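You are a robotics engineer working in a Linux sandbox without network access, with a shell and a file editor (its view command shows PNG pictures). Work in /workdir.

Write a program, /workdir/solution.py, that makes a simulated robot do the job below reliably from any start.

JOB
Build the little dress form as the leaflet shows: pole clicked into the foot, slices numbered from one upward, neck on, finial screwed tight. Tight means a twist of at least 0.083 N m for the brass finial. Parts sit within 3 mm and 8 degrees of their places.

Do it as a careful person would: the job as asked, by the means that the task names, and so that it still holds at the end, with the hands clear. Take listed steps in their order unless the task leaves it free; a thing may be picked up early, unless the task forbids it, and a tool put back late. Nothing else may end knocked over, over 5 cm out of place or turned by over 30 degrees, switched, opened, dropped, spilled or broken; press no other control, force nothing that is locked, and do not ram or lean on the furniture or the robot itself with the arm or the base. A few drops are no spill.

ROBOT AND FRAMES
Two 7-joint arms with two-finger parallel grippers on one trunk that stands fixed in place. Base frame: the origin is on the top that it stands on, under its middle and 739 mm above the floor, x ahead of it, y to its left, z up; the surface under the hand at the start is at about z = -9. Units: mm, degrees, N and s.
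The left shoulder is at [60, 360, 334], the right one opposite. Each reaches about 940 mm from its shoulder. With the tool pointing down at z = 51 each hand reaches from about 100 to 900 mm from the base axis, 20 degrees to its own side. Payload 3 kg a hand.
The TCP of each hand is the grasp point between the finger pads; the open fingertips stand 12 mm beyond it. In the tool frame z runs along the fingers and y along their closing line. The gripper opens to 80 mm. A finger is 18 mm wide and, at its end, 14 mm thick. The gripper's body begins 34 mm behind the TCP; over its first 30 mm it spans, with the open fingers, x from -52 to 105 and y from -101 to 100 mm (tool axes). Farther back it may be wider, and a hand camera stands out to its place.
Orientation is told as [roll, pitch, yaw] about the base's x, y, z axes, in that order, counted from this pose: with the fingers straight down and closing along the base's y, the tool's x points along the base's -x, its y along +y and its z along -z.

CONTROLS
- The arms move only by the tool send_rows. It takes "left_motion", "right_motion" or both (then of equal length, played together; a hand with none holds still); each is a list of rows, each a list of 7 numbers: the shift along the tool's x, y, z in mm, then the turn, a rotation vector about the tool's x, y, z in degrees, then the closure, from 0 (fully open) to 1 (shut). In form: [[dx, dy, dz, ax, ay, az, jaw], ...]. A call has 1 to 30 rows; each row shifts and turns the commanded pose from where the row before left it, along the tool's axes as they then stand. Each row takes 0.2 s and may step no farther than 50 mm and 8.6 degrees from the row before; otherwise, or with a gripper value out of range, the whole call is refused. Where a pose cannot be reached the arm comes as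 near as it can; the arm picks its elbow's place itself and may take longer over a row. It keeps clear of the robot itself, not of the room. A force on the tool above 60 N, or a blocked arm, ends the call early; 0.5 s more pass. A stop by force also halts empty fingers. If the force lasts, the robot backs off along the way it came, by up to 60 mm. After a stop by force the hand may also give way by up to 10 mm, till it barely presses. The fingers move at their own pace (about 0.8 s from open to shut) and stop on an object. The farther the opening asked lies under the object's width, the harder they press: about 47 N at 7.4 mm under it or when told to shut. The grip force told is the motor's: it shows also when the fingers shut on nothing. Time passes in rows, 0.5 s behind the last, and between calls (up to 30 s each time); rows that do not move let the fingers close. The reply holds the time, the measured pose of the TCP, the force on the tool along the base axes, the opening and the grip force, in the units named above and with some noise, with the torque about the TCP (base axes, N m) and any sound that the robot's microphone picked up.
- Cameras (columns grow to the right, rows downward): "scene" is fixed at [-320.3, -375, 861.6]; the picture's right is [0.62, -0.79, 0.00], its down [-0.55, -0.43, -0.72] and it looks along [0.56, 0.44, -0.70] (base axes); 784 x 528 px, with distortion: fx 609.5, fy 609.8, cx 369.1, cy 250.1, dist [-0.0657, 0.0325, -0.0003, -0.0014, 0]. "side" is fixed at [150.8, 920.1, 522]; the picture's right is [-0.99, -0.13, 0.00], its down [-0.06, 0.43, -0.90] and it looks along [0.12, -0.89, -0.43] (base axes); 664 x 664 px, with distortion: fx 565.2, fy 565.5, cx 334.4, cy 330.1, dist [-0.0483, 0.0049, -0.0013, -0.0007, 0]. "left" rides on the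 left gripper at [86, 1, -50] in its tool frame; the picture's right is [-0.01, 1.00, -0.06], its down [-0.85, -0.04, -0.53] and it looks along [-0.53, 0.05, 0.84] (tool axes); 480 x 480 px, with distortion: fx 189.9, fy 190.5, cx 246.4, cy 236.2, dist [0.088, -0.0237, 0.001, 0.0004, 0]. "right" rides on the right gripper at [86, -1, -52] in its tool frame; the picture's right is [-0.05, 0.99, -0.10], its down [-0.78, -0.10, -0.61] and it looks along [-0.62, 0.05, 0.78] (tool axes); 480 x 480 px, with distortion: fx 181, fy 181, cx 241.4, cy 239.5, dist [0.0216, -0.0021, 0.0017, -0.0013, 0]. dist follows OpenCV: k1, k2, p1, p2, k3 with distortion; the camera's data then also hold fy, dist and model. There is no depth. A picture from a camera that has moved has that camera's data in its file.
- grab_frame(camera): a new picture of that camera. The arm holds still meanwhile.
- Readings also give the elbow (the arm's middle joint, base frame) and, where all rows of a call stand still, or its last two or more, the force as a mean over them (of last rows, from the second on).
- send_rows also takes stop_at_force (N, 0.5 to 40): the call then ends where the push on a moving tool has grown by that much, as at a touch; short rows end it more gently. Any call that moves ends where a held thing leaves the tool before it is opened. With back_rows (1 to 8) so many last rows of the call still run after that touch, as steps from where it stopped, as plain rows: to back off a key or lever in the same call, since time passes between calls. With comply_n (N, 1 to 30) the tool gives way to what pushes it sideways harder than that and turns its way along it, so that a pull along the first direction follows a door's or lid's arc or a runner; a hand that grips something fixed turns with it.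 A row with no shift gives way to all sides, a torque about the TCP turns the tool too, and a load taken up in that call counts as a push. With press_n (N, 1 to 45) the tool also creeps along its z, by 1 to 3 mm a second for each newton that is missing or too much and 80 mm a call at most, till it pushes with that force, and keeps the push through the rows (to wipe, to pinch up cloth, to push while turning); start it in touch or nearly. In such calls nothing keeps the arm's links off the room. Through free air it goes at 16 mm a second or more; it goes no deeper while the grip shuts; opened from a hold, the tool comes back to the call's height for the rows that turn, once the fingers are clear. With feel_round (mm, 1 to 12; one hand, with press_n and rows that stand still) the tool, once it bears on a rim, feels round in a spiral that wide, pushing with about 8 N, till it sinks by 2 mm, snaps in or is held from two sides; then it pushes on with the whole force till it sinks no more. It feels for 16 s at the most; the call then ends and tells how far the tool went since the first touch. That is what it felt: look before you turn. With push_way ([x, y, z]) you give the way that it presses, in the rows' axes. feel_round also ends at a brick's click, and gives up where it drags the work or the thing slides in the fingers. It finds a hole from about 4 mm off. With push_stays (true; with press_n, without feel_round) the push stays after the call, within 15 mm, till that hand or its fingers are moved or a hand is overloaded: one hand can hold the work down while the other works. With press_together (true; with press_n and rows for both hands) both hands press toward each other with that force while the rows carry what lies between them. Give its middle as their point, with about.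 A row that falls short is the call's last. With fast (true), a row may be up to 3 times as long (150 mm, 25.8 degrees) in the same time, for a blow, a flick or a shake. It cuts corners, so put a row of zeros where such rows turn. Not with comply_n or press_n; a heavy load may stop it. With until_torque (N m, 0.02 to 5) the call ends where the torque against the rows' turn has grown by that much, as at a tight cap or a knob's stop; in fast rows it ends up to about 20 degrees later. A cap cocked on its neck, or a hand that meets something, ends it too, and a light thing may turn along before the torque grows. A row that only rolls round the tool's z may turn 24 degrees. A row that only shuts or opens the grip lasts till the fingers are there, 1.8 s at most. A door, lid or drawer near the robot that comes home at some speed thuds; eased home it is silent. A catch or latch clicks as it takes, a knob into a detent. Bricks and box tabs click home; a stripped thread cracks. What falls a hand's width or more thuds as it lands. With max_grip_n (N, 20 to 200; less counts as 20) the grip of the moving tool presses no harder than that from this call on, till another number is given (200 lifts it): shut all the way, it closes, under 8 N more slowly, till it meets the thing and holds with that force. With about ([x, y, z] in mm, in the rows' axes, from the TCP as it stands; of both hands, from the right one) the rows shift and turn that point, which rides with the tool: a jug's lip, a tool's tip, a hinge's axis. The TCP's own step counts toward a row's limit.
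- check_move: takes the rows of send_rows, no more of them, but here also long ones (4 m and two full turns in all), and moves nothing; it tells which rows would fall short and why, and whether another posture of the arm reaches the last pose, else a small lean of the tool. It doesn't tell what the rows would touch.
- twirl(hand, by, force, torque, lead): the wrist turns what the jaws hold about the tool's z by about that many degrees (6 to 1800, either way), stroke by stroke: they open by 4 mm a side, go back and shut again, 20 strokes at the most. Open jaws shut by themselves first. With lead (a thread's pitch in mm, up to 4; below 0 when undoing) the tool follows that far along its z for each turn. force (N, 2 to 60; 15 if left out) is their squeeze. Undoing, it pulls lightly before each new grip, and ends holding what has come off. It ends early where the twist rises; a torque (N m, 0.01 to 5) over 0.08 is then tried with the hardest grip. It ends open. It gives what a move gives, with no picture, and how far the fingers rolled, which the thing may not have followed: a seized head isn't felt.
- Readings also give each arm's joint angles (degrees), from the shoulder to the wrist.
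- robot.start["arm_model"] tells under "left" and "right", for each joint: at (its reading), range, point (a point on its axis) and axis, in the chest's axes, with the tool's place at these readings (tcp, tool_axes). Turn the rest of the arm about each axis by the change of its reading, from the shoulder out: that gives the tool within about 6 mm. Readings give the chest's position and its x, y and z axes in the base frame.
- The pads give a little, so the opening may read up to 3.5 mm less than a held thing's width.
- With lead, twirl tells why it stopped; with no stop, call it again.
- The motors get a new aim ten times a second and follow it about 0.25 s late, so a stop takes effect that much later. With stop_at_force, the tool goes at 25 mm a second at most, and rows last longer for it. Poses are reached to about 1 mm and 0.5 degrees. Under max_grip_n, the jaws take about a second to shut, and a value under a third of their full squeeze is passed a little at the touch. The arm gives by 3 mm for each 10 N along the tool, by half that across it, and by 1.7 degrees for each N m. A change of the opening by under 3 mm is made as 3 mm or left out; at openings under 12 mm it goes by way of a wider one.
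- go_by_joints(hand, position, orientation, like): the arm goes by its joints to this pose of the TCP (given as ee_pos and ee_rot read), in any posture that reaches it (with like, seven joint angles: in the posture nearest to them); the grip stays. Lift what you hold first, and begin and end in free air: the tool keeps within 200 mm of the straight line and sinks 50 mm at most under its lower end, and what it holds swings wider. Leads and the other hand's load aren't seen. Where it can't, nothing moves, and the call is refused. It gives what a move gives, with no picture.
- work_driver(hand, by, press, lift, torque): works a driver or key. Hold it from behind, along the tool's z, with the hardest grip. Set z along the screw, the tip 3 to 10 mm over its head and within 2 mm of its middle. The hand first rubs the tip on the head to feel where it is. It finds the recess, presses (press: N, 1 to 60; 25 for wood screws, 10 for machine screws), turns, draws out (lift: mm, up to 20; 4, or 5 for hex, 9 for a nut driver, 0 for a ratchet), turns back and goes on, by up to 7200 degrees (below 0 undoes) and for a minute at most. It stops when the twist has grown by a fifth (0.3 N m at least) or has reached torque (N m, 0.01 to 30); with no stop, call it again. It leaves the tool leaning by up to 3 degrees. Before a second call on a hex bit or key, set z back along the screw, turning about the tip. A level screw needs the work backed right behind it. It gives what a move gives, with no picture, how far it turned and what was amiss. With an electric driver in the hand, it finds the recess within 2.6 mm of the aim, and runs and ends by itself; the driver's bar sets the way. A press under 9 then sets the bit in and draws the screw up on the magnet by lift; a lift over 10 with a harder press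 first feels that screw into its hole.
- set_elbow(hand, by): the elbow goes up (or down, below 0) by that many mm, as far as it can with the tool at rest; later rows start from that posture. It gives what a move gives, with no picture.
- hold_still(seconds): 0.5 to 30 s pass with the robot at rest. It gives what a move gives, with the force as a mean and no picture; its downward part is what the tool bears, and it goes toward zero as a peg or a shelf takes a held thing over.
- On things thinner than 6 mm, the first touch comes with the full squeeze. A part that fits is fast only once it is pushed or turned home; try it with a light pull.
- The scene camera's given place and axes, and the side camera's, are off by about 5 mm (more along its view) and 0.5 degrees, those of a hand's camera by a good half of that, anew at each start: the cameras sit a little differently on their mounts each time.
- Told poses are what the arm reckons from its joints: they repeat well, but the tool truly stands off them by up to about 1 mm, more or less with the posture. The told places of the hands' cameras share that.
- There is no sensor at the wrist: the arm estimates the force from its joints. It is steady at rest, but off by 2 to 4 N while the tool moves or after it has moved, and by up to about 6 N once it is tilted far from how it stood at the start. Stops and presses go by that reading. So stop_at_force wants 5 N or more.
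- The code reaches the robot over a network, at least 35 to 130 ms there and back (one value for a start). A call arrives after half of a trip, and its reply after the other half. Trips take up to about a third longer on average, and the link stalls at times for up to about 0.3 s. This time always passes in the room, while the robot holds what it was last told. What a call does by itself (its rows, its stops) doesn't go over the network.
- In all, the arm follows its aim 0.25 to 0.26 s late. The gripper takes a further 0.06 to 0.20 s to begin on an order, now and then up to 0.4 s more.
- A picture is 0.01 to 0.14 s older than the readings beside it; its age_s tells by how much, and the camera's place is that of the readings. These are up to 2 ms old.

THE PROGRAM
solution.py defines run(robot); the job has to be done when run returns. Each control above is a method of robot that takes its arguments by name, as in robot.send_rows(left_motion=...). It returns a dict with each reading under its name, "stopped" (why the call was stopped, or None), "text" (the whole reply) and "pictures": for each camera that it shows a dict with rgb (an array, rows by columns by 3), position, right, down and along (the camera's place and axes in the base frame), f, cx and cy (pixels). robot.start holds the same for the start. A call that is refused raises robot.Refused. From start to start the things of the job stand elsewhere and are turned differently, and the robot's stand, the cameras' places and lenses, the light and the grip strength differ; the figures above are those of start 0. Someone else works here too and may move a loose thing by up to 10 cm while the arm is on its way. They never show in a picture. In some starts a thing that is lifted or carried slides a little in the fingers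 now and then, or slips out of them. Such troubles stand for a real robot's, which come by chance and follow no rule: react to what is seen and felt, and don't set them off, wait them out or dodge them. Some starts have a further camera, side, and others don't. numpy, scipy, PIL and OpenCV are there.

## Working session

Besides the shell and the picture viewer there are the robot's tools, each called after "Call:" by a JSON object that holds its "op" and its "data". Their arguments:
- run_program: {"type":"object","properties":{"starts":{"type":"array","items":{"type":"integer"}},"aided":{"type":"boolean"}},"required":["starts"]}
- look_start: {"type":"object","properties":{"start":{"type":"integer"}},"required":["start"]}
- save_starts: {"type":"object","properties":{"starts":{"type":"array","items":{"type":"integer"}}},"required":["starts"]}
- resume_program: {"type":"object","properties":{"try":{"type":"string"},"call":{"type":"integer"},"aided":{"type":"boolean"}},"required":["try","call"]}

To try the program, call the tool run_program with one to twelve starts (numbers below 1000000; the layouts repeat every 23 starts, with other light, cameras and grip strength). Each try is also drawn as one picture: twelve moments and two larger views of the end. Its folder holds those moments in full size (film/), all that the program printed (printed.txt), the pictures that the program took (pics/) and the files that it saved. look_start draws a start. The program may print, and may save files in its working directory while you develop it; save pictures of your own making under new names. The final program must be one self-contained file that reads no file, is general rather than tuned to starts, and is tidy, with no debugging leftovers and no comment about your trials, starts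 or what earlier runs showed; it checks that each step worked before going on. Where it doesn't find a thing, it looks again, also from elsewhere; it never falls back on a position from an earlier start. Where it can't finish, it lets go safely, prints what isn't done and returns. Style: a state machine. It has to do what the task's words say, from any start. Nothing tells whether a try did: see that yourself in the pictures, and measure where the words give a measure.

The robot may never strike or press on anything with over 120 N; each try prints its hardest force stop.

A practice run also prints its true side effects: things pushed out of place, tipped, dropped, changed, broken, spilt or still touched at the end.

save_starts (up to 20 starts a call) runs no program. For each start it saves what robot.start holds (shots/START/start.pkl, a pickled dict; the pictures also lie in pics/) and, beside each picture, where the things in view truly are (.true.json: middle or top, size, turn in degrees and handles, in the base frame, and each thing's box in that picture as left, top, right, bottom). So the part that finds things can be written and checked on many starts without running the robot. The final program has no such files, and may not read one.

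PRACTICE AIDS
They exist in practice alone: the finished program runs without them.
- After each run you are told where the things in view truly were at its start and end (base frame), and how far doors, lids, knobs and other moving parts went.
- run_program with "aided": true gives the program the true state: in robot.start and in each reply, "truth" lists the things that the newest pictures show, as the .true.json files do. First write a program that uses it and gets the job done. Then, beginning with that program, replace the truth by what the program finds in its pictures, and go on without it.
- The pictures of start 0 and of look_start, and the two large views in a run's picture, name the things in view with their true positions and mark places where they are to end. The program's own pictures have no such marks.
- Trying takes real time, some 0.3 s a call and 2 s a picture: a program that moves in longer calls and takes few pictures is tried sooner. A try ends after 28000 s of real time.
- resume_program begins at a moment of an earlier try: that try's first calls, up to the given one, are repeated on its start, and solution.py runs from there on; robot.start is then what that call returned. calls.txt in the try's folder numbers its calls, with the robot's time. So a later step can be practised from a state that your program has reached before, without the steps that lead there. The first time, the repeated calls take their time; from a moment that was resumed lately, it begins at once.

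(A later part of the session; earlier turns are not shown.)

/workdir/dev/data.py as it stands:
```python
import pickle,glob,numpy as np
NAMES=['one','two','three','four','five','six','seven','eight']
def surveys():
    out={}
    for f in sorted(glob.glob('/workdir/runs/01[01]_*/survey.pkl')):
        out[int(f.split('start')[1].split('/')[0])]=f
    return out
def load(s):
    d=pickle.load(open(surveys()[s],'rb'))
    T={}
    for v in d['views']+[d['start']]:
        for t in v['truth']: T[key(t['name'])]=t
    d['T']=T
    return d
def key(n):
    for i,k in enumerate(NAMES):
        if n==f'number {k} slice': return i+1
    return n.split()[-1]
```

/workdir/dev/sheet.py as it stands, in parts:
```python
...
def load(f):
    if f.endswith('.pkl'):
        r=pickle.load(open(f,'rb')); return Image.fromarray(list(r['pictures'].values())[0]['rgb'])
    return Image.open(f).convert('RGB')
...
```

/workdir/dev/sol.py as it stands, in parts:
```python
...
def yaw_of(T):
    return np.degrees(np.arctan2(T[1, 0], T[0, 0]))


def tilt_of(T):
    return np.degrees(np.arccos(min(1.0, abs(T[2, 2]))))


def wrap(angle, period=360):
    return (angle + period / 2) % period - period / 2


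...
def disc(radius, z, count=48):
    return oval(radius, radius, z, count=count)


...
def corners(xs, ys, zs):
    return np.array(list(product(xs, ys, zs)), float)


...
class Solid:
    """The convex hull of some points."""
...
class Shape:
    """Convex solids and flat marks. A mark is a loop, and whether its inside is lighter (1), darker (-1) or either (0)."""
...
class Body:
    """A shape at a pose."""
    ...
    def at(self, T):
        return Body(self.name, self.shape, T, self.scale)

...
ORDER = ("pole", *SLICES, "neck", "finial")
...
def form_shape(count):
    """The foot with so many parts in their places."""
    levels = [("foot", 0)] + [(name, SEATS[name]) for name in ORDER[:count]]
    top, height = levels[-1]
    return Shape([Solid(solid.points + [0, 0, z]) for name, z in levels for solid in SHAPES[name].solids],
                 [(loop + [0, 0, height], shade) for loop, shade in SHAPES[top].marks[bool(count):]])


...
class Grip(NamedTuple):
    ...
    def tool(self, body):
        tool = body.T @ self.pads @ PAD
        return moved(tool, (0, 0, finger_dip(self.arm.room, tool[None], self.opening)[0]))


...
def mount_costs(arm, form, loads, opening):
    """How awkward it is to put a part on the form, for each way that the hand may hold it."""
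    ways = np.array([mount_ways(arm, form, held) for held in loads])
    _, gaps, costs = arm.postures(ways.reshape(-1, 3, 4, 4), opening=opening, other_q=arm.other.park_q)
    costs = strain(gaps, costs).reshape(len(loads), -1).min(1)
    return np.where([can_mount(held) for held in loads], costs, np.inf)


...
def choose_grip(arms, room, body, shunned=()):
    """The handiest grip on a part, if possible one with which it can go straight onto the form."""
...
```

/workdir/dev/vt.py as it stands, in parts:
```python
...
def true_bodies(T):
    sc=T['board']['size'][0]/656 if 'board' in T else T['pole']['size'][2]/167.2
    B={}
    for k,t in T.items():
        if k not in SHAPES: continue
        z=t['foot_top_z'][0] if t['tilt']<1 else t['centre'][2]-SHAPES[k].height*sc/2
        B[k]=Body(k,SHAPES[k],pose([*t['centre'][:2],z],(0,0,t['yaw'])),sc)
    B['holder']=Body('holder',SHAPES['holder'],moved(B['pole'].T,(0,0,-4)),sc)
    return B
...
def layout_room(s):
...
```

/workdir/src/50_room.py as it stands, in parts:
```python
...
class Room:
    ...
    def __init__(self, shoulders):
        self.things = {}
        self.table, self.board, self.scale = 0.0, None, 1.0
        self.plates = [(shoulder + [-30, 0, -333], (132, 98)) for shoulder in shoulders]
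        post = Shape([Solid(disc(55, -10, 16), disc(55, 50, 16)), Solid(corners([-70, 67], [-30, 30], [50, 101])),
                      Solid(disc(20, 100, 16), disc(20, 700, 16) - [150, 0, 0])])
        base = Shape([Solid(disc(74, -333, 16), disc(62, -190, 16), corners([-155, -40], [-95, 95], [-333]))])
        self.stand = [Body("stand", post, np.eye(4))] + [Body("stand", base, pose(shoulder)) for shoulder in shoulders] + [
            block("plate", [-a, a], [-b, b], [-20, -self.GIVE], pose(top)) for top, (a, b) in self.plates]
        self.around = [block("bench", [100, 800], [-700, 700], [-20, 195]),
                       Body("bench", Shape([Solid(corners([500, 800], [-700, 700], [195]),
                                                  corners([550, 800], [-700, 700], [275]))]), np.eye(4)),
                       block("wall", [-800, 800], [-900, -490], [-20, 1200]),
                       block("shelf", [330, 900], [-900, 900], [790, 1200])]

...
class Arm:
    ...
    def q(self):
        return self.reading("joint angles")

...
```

View /workdir/pics/a.png

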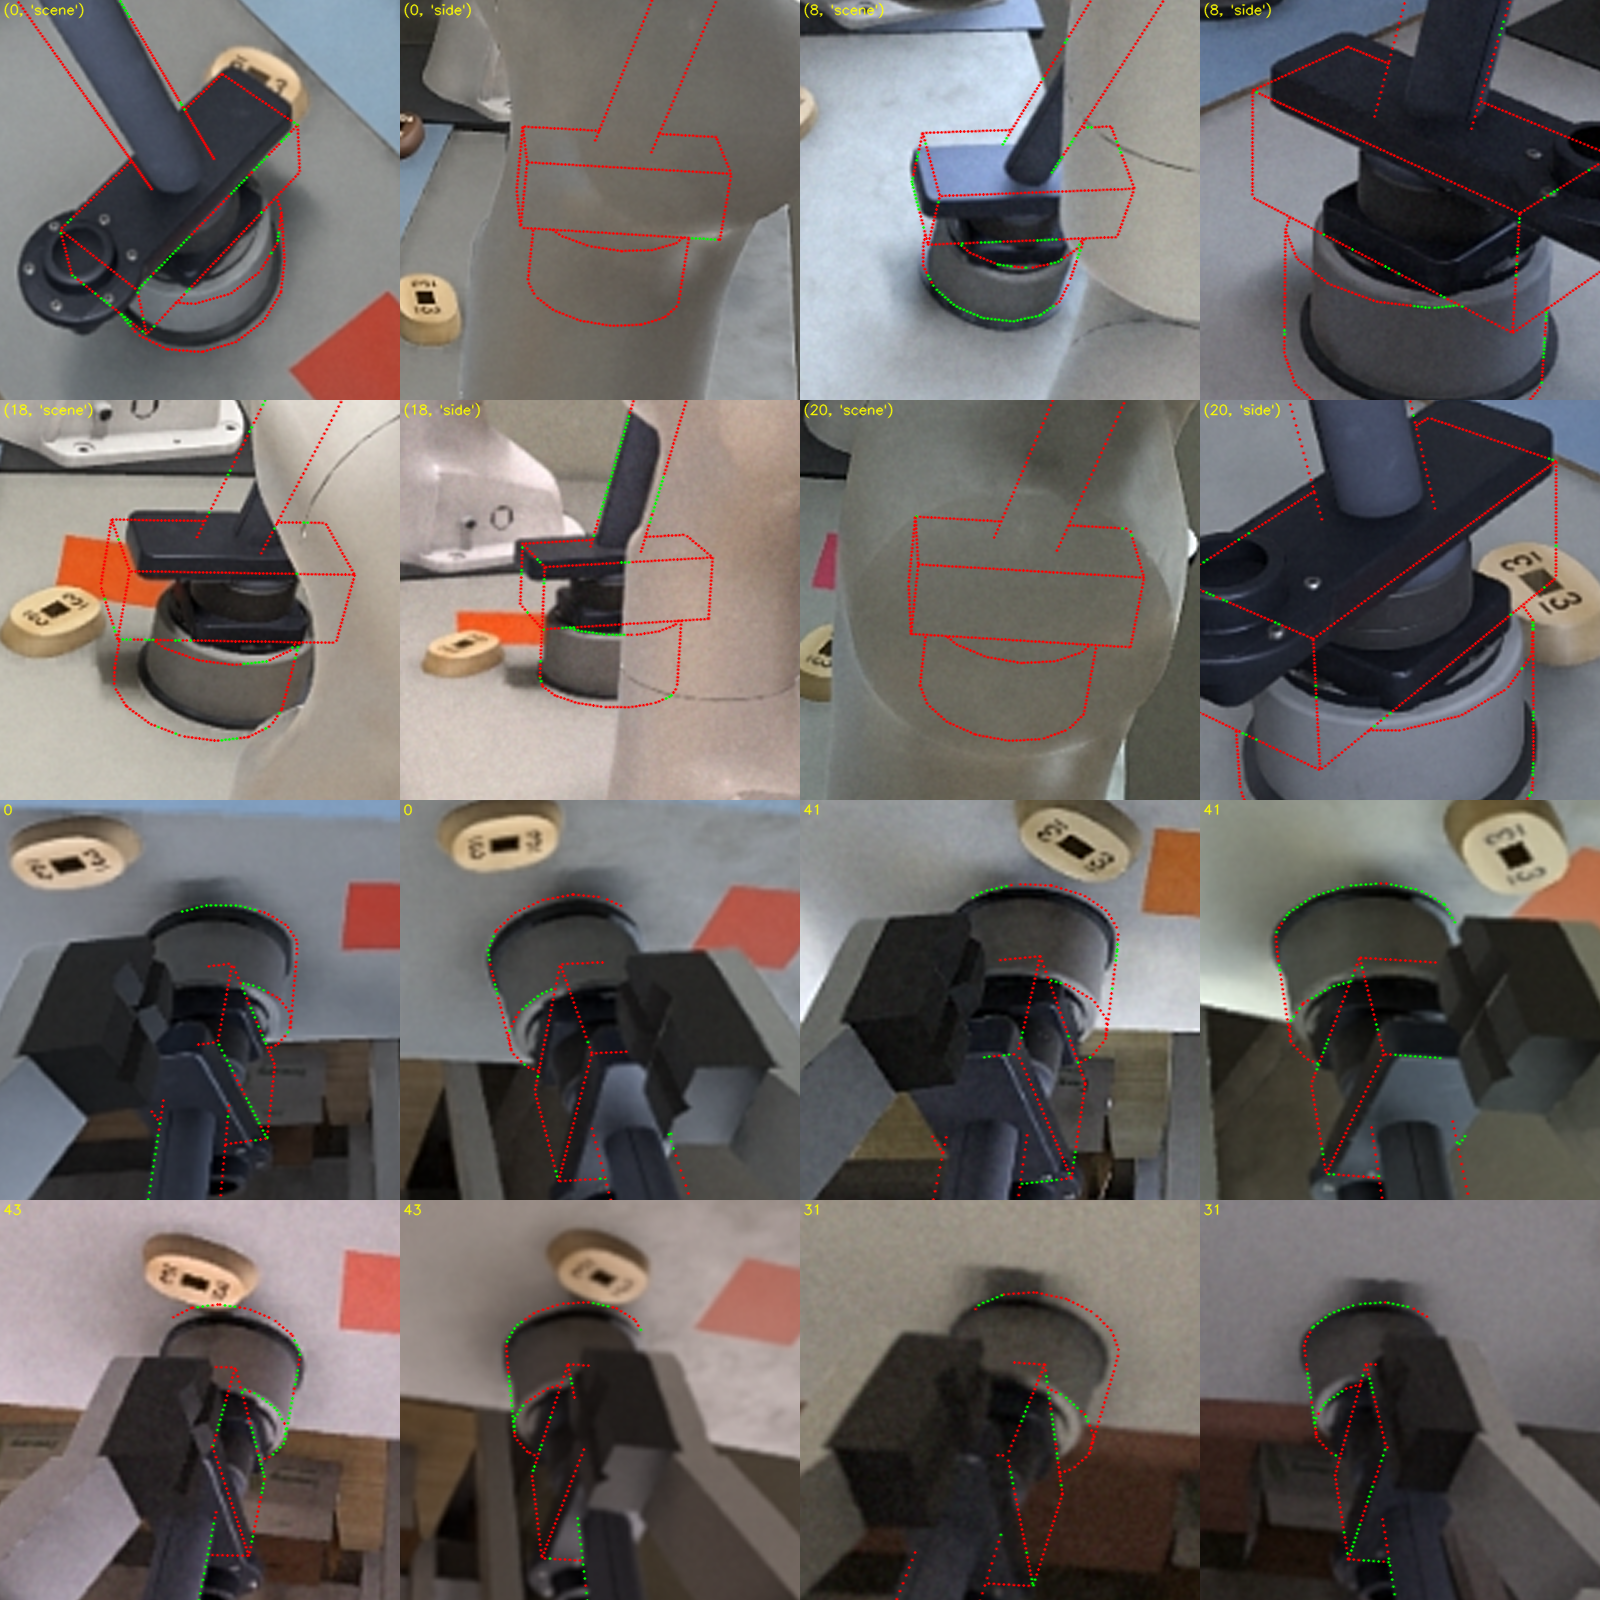

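```bash
cd /workdir && sed -i "s/        if k not in SHAPES: continue/        if k not in SHAPES or k in ('board','leaflet'): continue/" dev/aid.py dev/vt.py && python3 - <<'E'
p='src/50_room.py'; s=open(p).read()
a=s.index('        post = Shape('); b=s.index('        base = Shape(')
s=s[:a]+'''        post = Shape([Solid(disc(55, -20, 16), disc(52, 64, 16)), Solid(corners([-115, 66], [-28, 28], [86, 101]), disc(32, 64, 16)),
                      Solid(disc(20, 100, 16), disc(20, 700, 16) - [150, 0, 0])])
'''+s[b:]
open(p,'w').write(s)
E
cat > dev/feas.py <<'E'
for s in map(int,sys.argv[1:]):
    link,room,L,R,T=layout_room(s); f=room.things.pop('foot'); out=[]; t=time.time()
    for i,k in enumerate(ORDER):
        room.things['form']=Body('form',form_shape(i),f.T,f.scale)
        if k not in room.things: out.append(f'{k}?'); continue
        b=room.things[k]
        try:
            g=choose_grip((L,R),room,b); c=choose_grip.cost
            if c>9:
                out.append(f"{k}:{g.arm.side[0]} c{c:.0f} tilt{tilt_of(g.pads):.0f} skew{wrap(np.degrees(np.arctan2(-g.pads[0,1],g.pads[1,1])),180):.0f} sh{g.pads[0,3]:.0f} sw{g.q[2]:.0f}"+(' RELAY' if np.isinf(mount_costs(g.arm,room.things['form'],[b.at(inv(g.tool(b))@b.T)],g.opening)[0]) else ''))
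        except Trouble as e: out.append(f'{k}:NONE {b.T[:2,3].round()} {yaw_of(b.T):.0f}')
        del room.things[k]
    print(s,'%.0fs'%(time.time()-t),out)
E
./py 0 8 18 19 20 < dev/feas.py
```

```text
0 8s ['3:l c23 tilt0 skew-20 sh0 sw0']
8 6s []
18 7s ['3:r c18 tilt36 skew-10 sh0 sw0', '6:l c16 tilt18 skew-20 sh0 sw0', '7:l c17 tilt9 skew-20 sh0 sw20']
19 6s ['3:l c13 tilt9 skew0 sh0 sw0']
20 6s ['3:l c16 tilt27 skew0 sh12 sw0']
```

```bash
cd /workdir && for r in 004 005 006; do echo == $r; grep -v "^\[{" runs/${r}_start0/printed.txt | cut -c1-330 | head -14; done; sed -n '/def run/,$p' runs/006_start0/solution.py | head -12; python3 - <<'E'
import pickle
for s in range(0,23,2):
    st=pickle.load(open(f'shots/{s}/start.pkl','rb')); print(s,st['left_ee_pos'],st['right_ee_pos'],st['left_ee_rot'],st['right_ee_rot'])
E
```

```text
== 004
go right [ 420. -200.  330.] -> [419.4, -200.6, 329.1] [0.2, -0.2, 0.1] F [-0.8, -0.6, -0.9] w 80.1 t 1.6 None []
(263, -360) 0 {'stopped': None, 'text': "right hand would fall short: row 3 (row 3: the arm would meet the robot's body; short by 280.0 mm and 0.0 degrees; no clear posture reaches the last pose from here; it does with the tool turned by [-11.0, 11.0, 0.0] degrees about the base axes)", 'right hand would fall short': "row 3 (row
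(263, -360) 85 {'stopped': None, 'text': "right hand would fall short: row 3 (row 3: the arm would meet the robot's body; short by 280.0 mm and 0.0 degrees; no clear posture reaches the last pose from here; it does with the tool turned by [-15.0, 1.0, 0.0] degrees about the base axes)", 'right hand would fall short': "row 3 (row
(263, -360) -85 {'stopped': None, 'text': "right hand would fall short: row 3 (row 3: the arm would meet the robot's body; short by 275.0 mm and 0.0 degrees; another posture of the arm reaches the last pose)", 'right hand would fall short': "row 3 (row 3: the arm would meet the robot's body; short by 275.0 mm and 0.0 degrees; an
(263, -360) 170 {'stopped': None, 'text': 'right hand would fall short: row 3 (row 3: joint 2, 4 at its end (1 is at the shoulder); short by 261.0 mm and 0.0 degrees; another posture of the arm reaches the last pose)', 'right hand would fall short': 'row 3 (row 3: joint 2, 4 at its end (1 is at the shoulder); short by 261.0 mm a
(330, -360) 0 {'stopped': None, 'text': 'every row is in reach', 'every row is in reach': '', 'pictures': {}} 0.224776029586792
(330, -360) 85 {'stopped': None, 'text': 'every row is in reach', 'every row is in reach': '', 'pictures': {}} 0.33182835578918457
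(330, -360) -85 {'stopped': None, 'text': 'every row is in reach', 'every row is in reach': '', 'pictures': {}} 0.326373815536499
(330, -360) 170 {'stopped': None, 'text': 'right hand would fall short: row 3 (row 3: joint 4, 7 at its end (1 is at the shoulder); short by 150.0 mm and 0.0 degrees; another posture of the arm reaches the last pose)', 'right hand would fall short': 'row 3 (row 3: joint 4, 7 at its end (1 is at the shoulder); short by 150.0 mm a
(153, -220) 0 {'stopped': None, 'text': "right hand would fall short: row 3 (row 3: the arm would meet the robot's body; short by 303.0 mm and 0.0 degrees; no clear posture reaches the last pose from here; it does with the tool turned by [-30.0, 0.0, 0.0] degrees about the base axes)", 'right hand would fall short': "row 3 (row 
(153, -220) 85 {'stopped': None, 'text': "right hand would fall short: row 3 (row 3: the arm would meet the robot's body; short by 303.0 mm and 0.0 degrees; no clear posture reaches the last pose from here; it does with the tool turned by [-30.0, 3.0, 0.0] degrees about the base axes)", 'right hand would fall short': "row 3 (row
(153, -220) -85 {'stopped': None, 'text': "right hand would fall short: row 3 (row 3: the arm would meet the robot's body; short by 309.0 mm and 0.0 degrees; no clear posture reaches the last pose from here; it does with the tool turned by [-1.0, 15.0, 0.0] degrees about the base axes)", 'right hand would fall short': "row 3 (ro
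(153, -220) 170 {'stopped': None, 'text': 'right hand would fall short: row 3 (row 3: joint 2, 4 at its end (1 is at the shoulder); short by 297.0 mm and 0.0 degrees; no clear posture reaches the last pose from here; it does with the tool turned by [-17.0, 25.0, 0.0] degrees about the base axes)', 'right hand would fall short': 
go right [ 400. -560.  350.] -> [399.6, -560.3, 349.3] [0.0, 0.0, 0.1] F [-0.9, 0.7, 1.4] w 80.1 t 5.3 None []
== 005
go right [ 359. -116.  260.] -> [358.8, -116.0, 260.0] [0.1, 0.0, 79.2] F [-0.2, -0.2, 0.5] w 80.1 t 2.7 None []
raw {} -> [358.8, -115.9, 260.0] [0.1, 0.0, 79.2] F [-0.3, -0.4, 0.8] T [0.01, -0.14, -0.09] w 80.1 0.0 t 3.9 None []
raw {} -> [358.8, -115.9, 260.0] [0.1, 0.0, 79.2] F [-0.3, -0.4, 0.7] T [0.02, -0.14, -0.1] w 80.1 0.1 t 5.1 None []
go right [ 359. -116.  143.] -> [358.9, -115.4, 143.4] [0.2, 0.1, 79.2] F [-0.6, 0.6, 1.0] w 80.1 t 6.2 None []
go right [ 359.1 -116.6  142.6] -> [358.7, -117.1, 142.5] [-0.1, -0.4, 78.7] F [-0.8, 0.6, 1.3] w 80.1 t 7.1 None []
go right [ 359.4 -115.5  143.1] -> [359.4, -115.4, 143.4] [-0.2, 0.3, 79.2] F [-0.6, 0.5, 0.0] w 80.1 t 7.9 None []
raw {} -> [359.4, -115.5, 143.4] [-0.2, 0.3, 79.1] F [-0.4, 0.4, -0.1] T [-0.05, -0.03, -0.07] w 11.2 47.0 t 9.4 None []
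go right [ 359. -116.  215.] -> [358.5, -116.6, 215.7] [-0.2, 0.4, 79.2] F [-0.2, 0.2, -1.4] w 11.2 t 10.3 None []
go right [291. -13. 205.] -> [290.5, -12.9, 205.6] [-0.1, 0.1, 84.9] F [-0.5, -2.0, -0.9] w 11.2 t 11.8 None []
go right [291.5 -13.1 204.4] -> [291.6, -13.2, 204.8] [0.3, -0.3, 84.9] F [-1.3, -1.3, -1.2] w 11.2 t 12.6 None []
go right [290.9 -12.9 204.6] -> [291.2, -13.0, 205.3] [-0.1, 0.0, 84.9] F [-0.9, -1.5, -0.5] w 11.2 t 13.4 None []
raw {'stop_at_force': 8} -> [290.8, -13.3, 174.7] [-0.1, 0.1, 84.9] F [-0.4, -0.9, 0.9] T [0.02, 0.08, 0.02] w 11.2 46.8 t 16.6 stopped in row 12 (right hand): the force on the tool changed by as much as was asked; the commanded pose now lies on the row's line, as far along as the tool got ["stopped in row 12 (right hand): the f
raw {'press_n': 40, 'feel_round': 4} -> [291.9, -13.2, 174.3] [0.0, 0.4, 85.7] F [-1.6, -0.2, 5.9] T [-0.09, -0.01, -0.03] w 11.2 46.7 t 33.9 None ['the right tool went since the first touch: [0.8, -0.1, -0.1]']
raw {} -> [291.9, -13.5, 174.3] [0.0, 0.2, 85.7] F [-1.1, -0.7, 6.5] T [-0.11, -0.23, -0.01] w 11.2 46.6 t 35.1 None []
== 006
raw {'press_n': 25} -> [292.2, -12.1, 174.1] [-0.1, 0.2, 84.9] F [-1.2, -3.5, 21.9] T [-0.27, 0.07, -0.04] w 11.2 46.5 t 18.9 None []
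raw {'press_n': 45} -> [292.2, -11.3, 173.1] [-0.3, -0.1, 85.1] F [-3.8, -6.2, 41.7] T [-0.19, 0.22, 0.05] w 11.2 47.1 t 21.1 None ['heard: snap']
raw {'press_n': 45} -> [292.5, -10.8, 173.1] [-0.3, -0.2, 85.0] F [-5.6, -7.5, 44.2] T [-0.11, 0.33, 0.1] w 11.2 46.9 t 23.2 None []
raw {} -> [292.1, -11.6, 173.3] [-0.2, -0.4, 85.0] F [0.5, -0.5, 0.5] T [0.18, 0.17, -0.11] w 80.1 0.1 t 25.6 None []
go right [292.1 -11.6 253.3] -> [290.6, -12.7, 235.3] [-0.3, 0.2, 85.1] F [-1.0, -0.9, 0.5] w 80.1 t 26.6 None []
{'name': 'flat pole', 'centre': [292.0, -12.0, 114.0], 'size': [17.0, 11.0, 167.0], 'yaw': 85.0, 'tilt': 0, 'foot_top_z': [31.0, 198.0]}
go right [ 271. -119.  260.] -> [271.1, -119.6, 259.6] [0.1, -0.1, 62.9] F [0.7, 0.5, 0.3] w 80.1 t 27.9 None []
go right [ 271. -119.   60.] -> [270.6, -119.3, 60.6] [0.1, 0.3, 63.1] F [-0.4, -2.2, 2.0] w 80.1 t 29.5 None []
go right [ 271.  -119.    10.5] -> [271.7, -118.3, 10.4] [0.1, 0.1, 63.1] F [-0.7, -0.2, 0.8] w 80.1 t 31.0 None []
raw {'max_grip_n': 30} -> [271.5, -118.6, 10.0] [0.1, 0.1, 63.1] F [-1.0, -0.5, 0.6] T [0.11, -0.04, 0.04] w 52.8 26.4 t 33.0 None []
go right [ 271. -119.  240.] -> [270.8, -118.9, 239.5] [0.0, 0.1, 63.1] F [-1.2, -0.1, -0.3] w 52.8 t 34.9 None []
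go right [291.3 -12.7 240. ] -> [291.0, -12.2, 240.0] [-0.1, -0.1, 85.2] F [-0.9, -0.6, 0.4] w 52.8 t 36.1 None []
go right [291.3 -12.7 212. ] -> [291.0, -12.3, 212.1] [-0.1, -0.1, 85.1] F [-1.2, 0.8, 0.5] w 52.8 t 36.9 None []
raw {'stop_at_force': 6} -> [291.6, -12.4, 167.7] [-0.1, -0.1, 85.1] F [-1.8, -0.8, 1.8] T [0.01, -0.23, 0.02] w 52.8 25.5 t 42.0 None []
def run(robot):
    A=Arm(robot,'right'); B=Arm(robot,'left'); A.jaw=1
    raw(A,[[0,0,0,0,0,0,1]]*8,press_n=25)
    raw(A,[[0,0,0,0,0,0,1]]*8,press_n=45)
    raw(A,[[0,0,0,0,0,0,1]]*8,press_n=45)
    raw(A,[[0,0,0,0,0,0,0]])
    A.sync(); A.jaw=0
    A.go(A.p+[0,0,80]); A.sync()
    P=tru(A.shot(None,'side'),'pole')[0]; print(P)
    top=P['foot_top_z'][1]
    for arm,name,xy,yaw in [(A,'two',(271,-119),63),(A,'five',(387,18),-6),(A,'six',(376,141),-1)]:
        arm.go([*xy,260],rpy(0,0,yaw),jaw=0)
0 [489.6, 412.5, 305.6] [482.9, -46.2, 247.4] [0.0, 0.0, 0.0] [0.0, -0.1, 0.1]
2 [465.6, 303.7, 334.0] [528.7, -192.6, 294.9] [0.0, 0.0, 0.1] [0.0, 0.0, 0.0]
4 [606.8, 295.6, 295.3] [516.7, -208.4, 332.4] [0.0, 0.0, 0.0] [0.0, 0.0, 0.0]
6 [487.2, 210.3, 350.0] [475.8, -276.0, 304.4] [0.0, 0.0, 0.0] [0.0, -0.1, 0.1]
8 [559.1, 10.3, 323.4] [430.9, -385.7, 300.3] [0.0, 0.0, 0.0] [0.0, 0.0, 0.1]
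10 [640.6, 194.7, 338.1] [587.6, -241.4, 295.5] [0.0, 0.0, -0.2] [0.0, 0.0, 0.0]
12 [557.6, 198.7, 245.0] [436.2, -289.2, 264.4] [0.1, 0.0, -0.1] [0.0, 0.0, 0.0]
14 [433.8, 366.8, 340.5] [482.6, -49.1, 255.1] [0.0, 0.0, 0.1] [0.0, 0.0, 0.0]
16 [637.0, 213.4, 347.0] [533.8, -286.3, 260.0] [0.1, 0.0, 0.0] [-0.1, 0.0, 0.1]
18 [470.7, 349.4, 334.9] [469.6, -122.2, 340.2] [0.0, 0.0, 0.0] [0.0, 0.0, 0.0]
20 [446.9, 283.3, 322.4] [552.5, -91.0, 338.4] [-0.1, -0.1, 0.1] [-0.1, 0.0, 0.0]
22 [594.3, 149.5, 251.1] [514.1, -275.6, 317.9] [0.0, 0.0, 0.0] [0.0, 0.1, 0.1]
```

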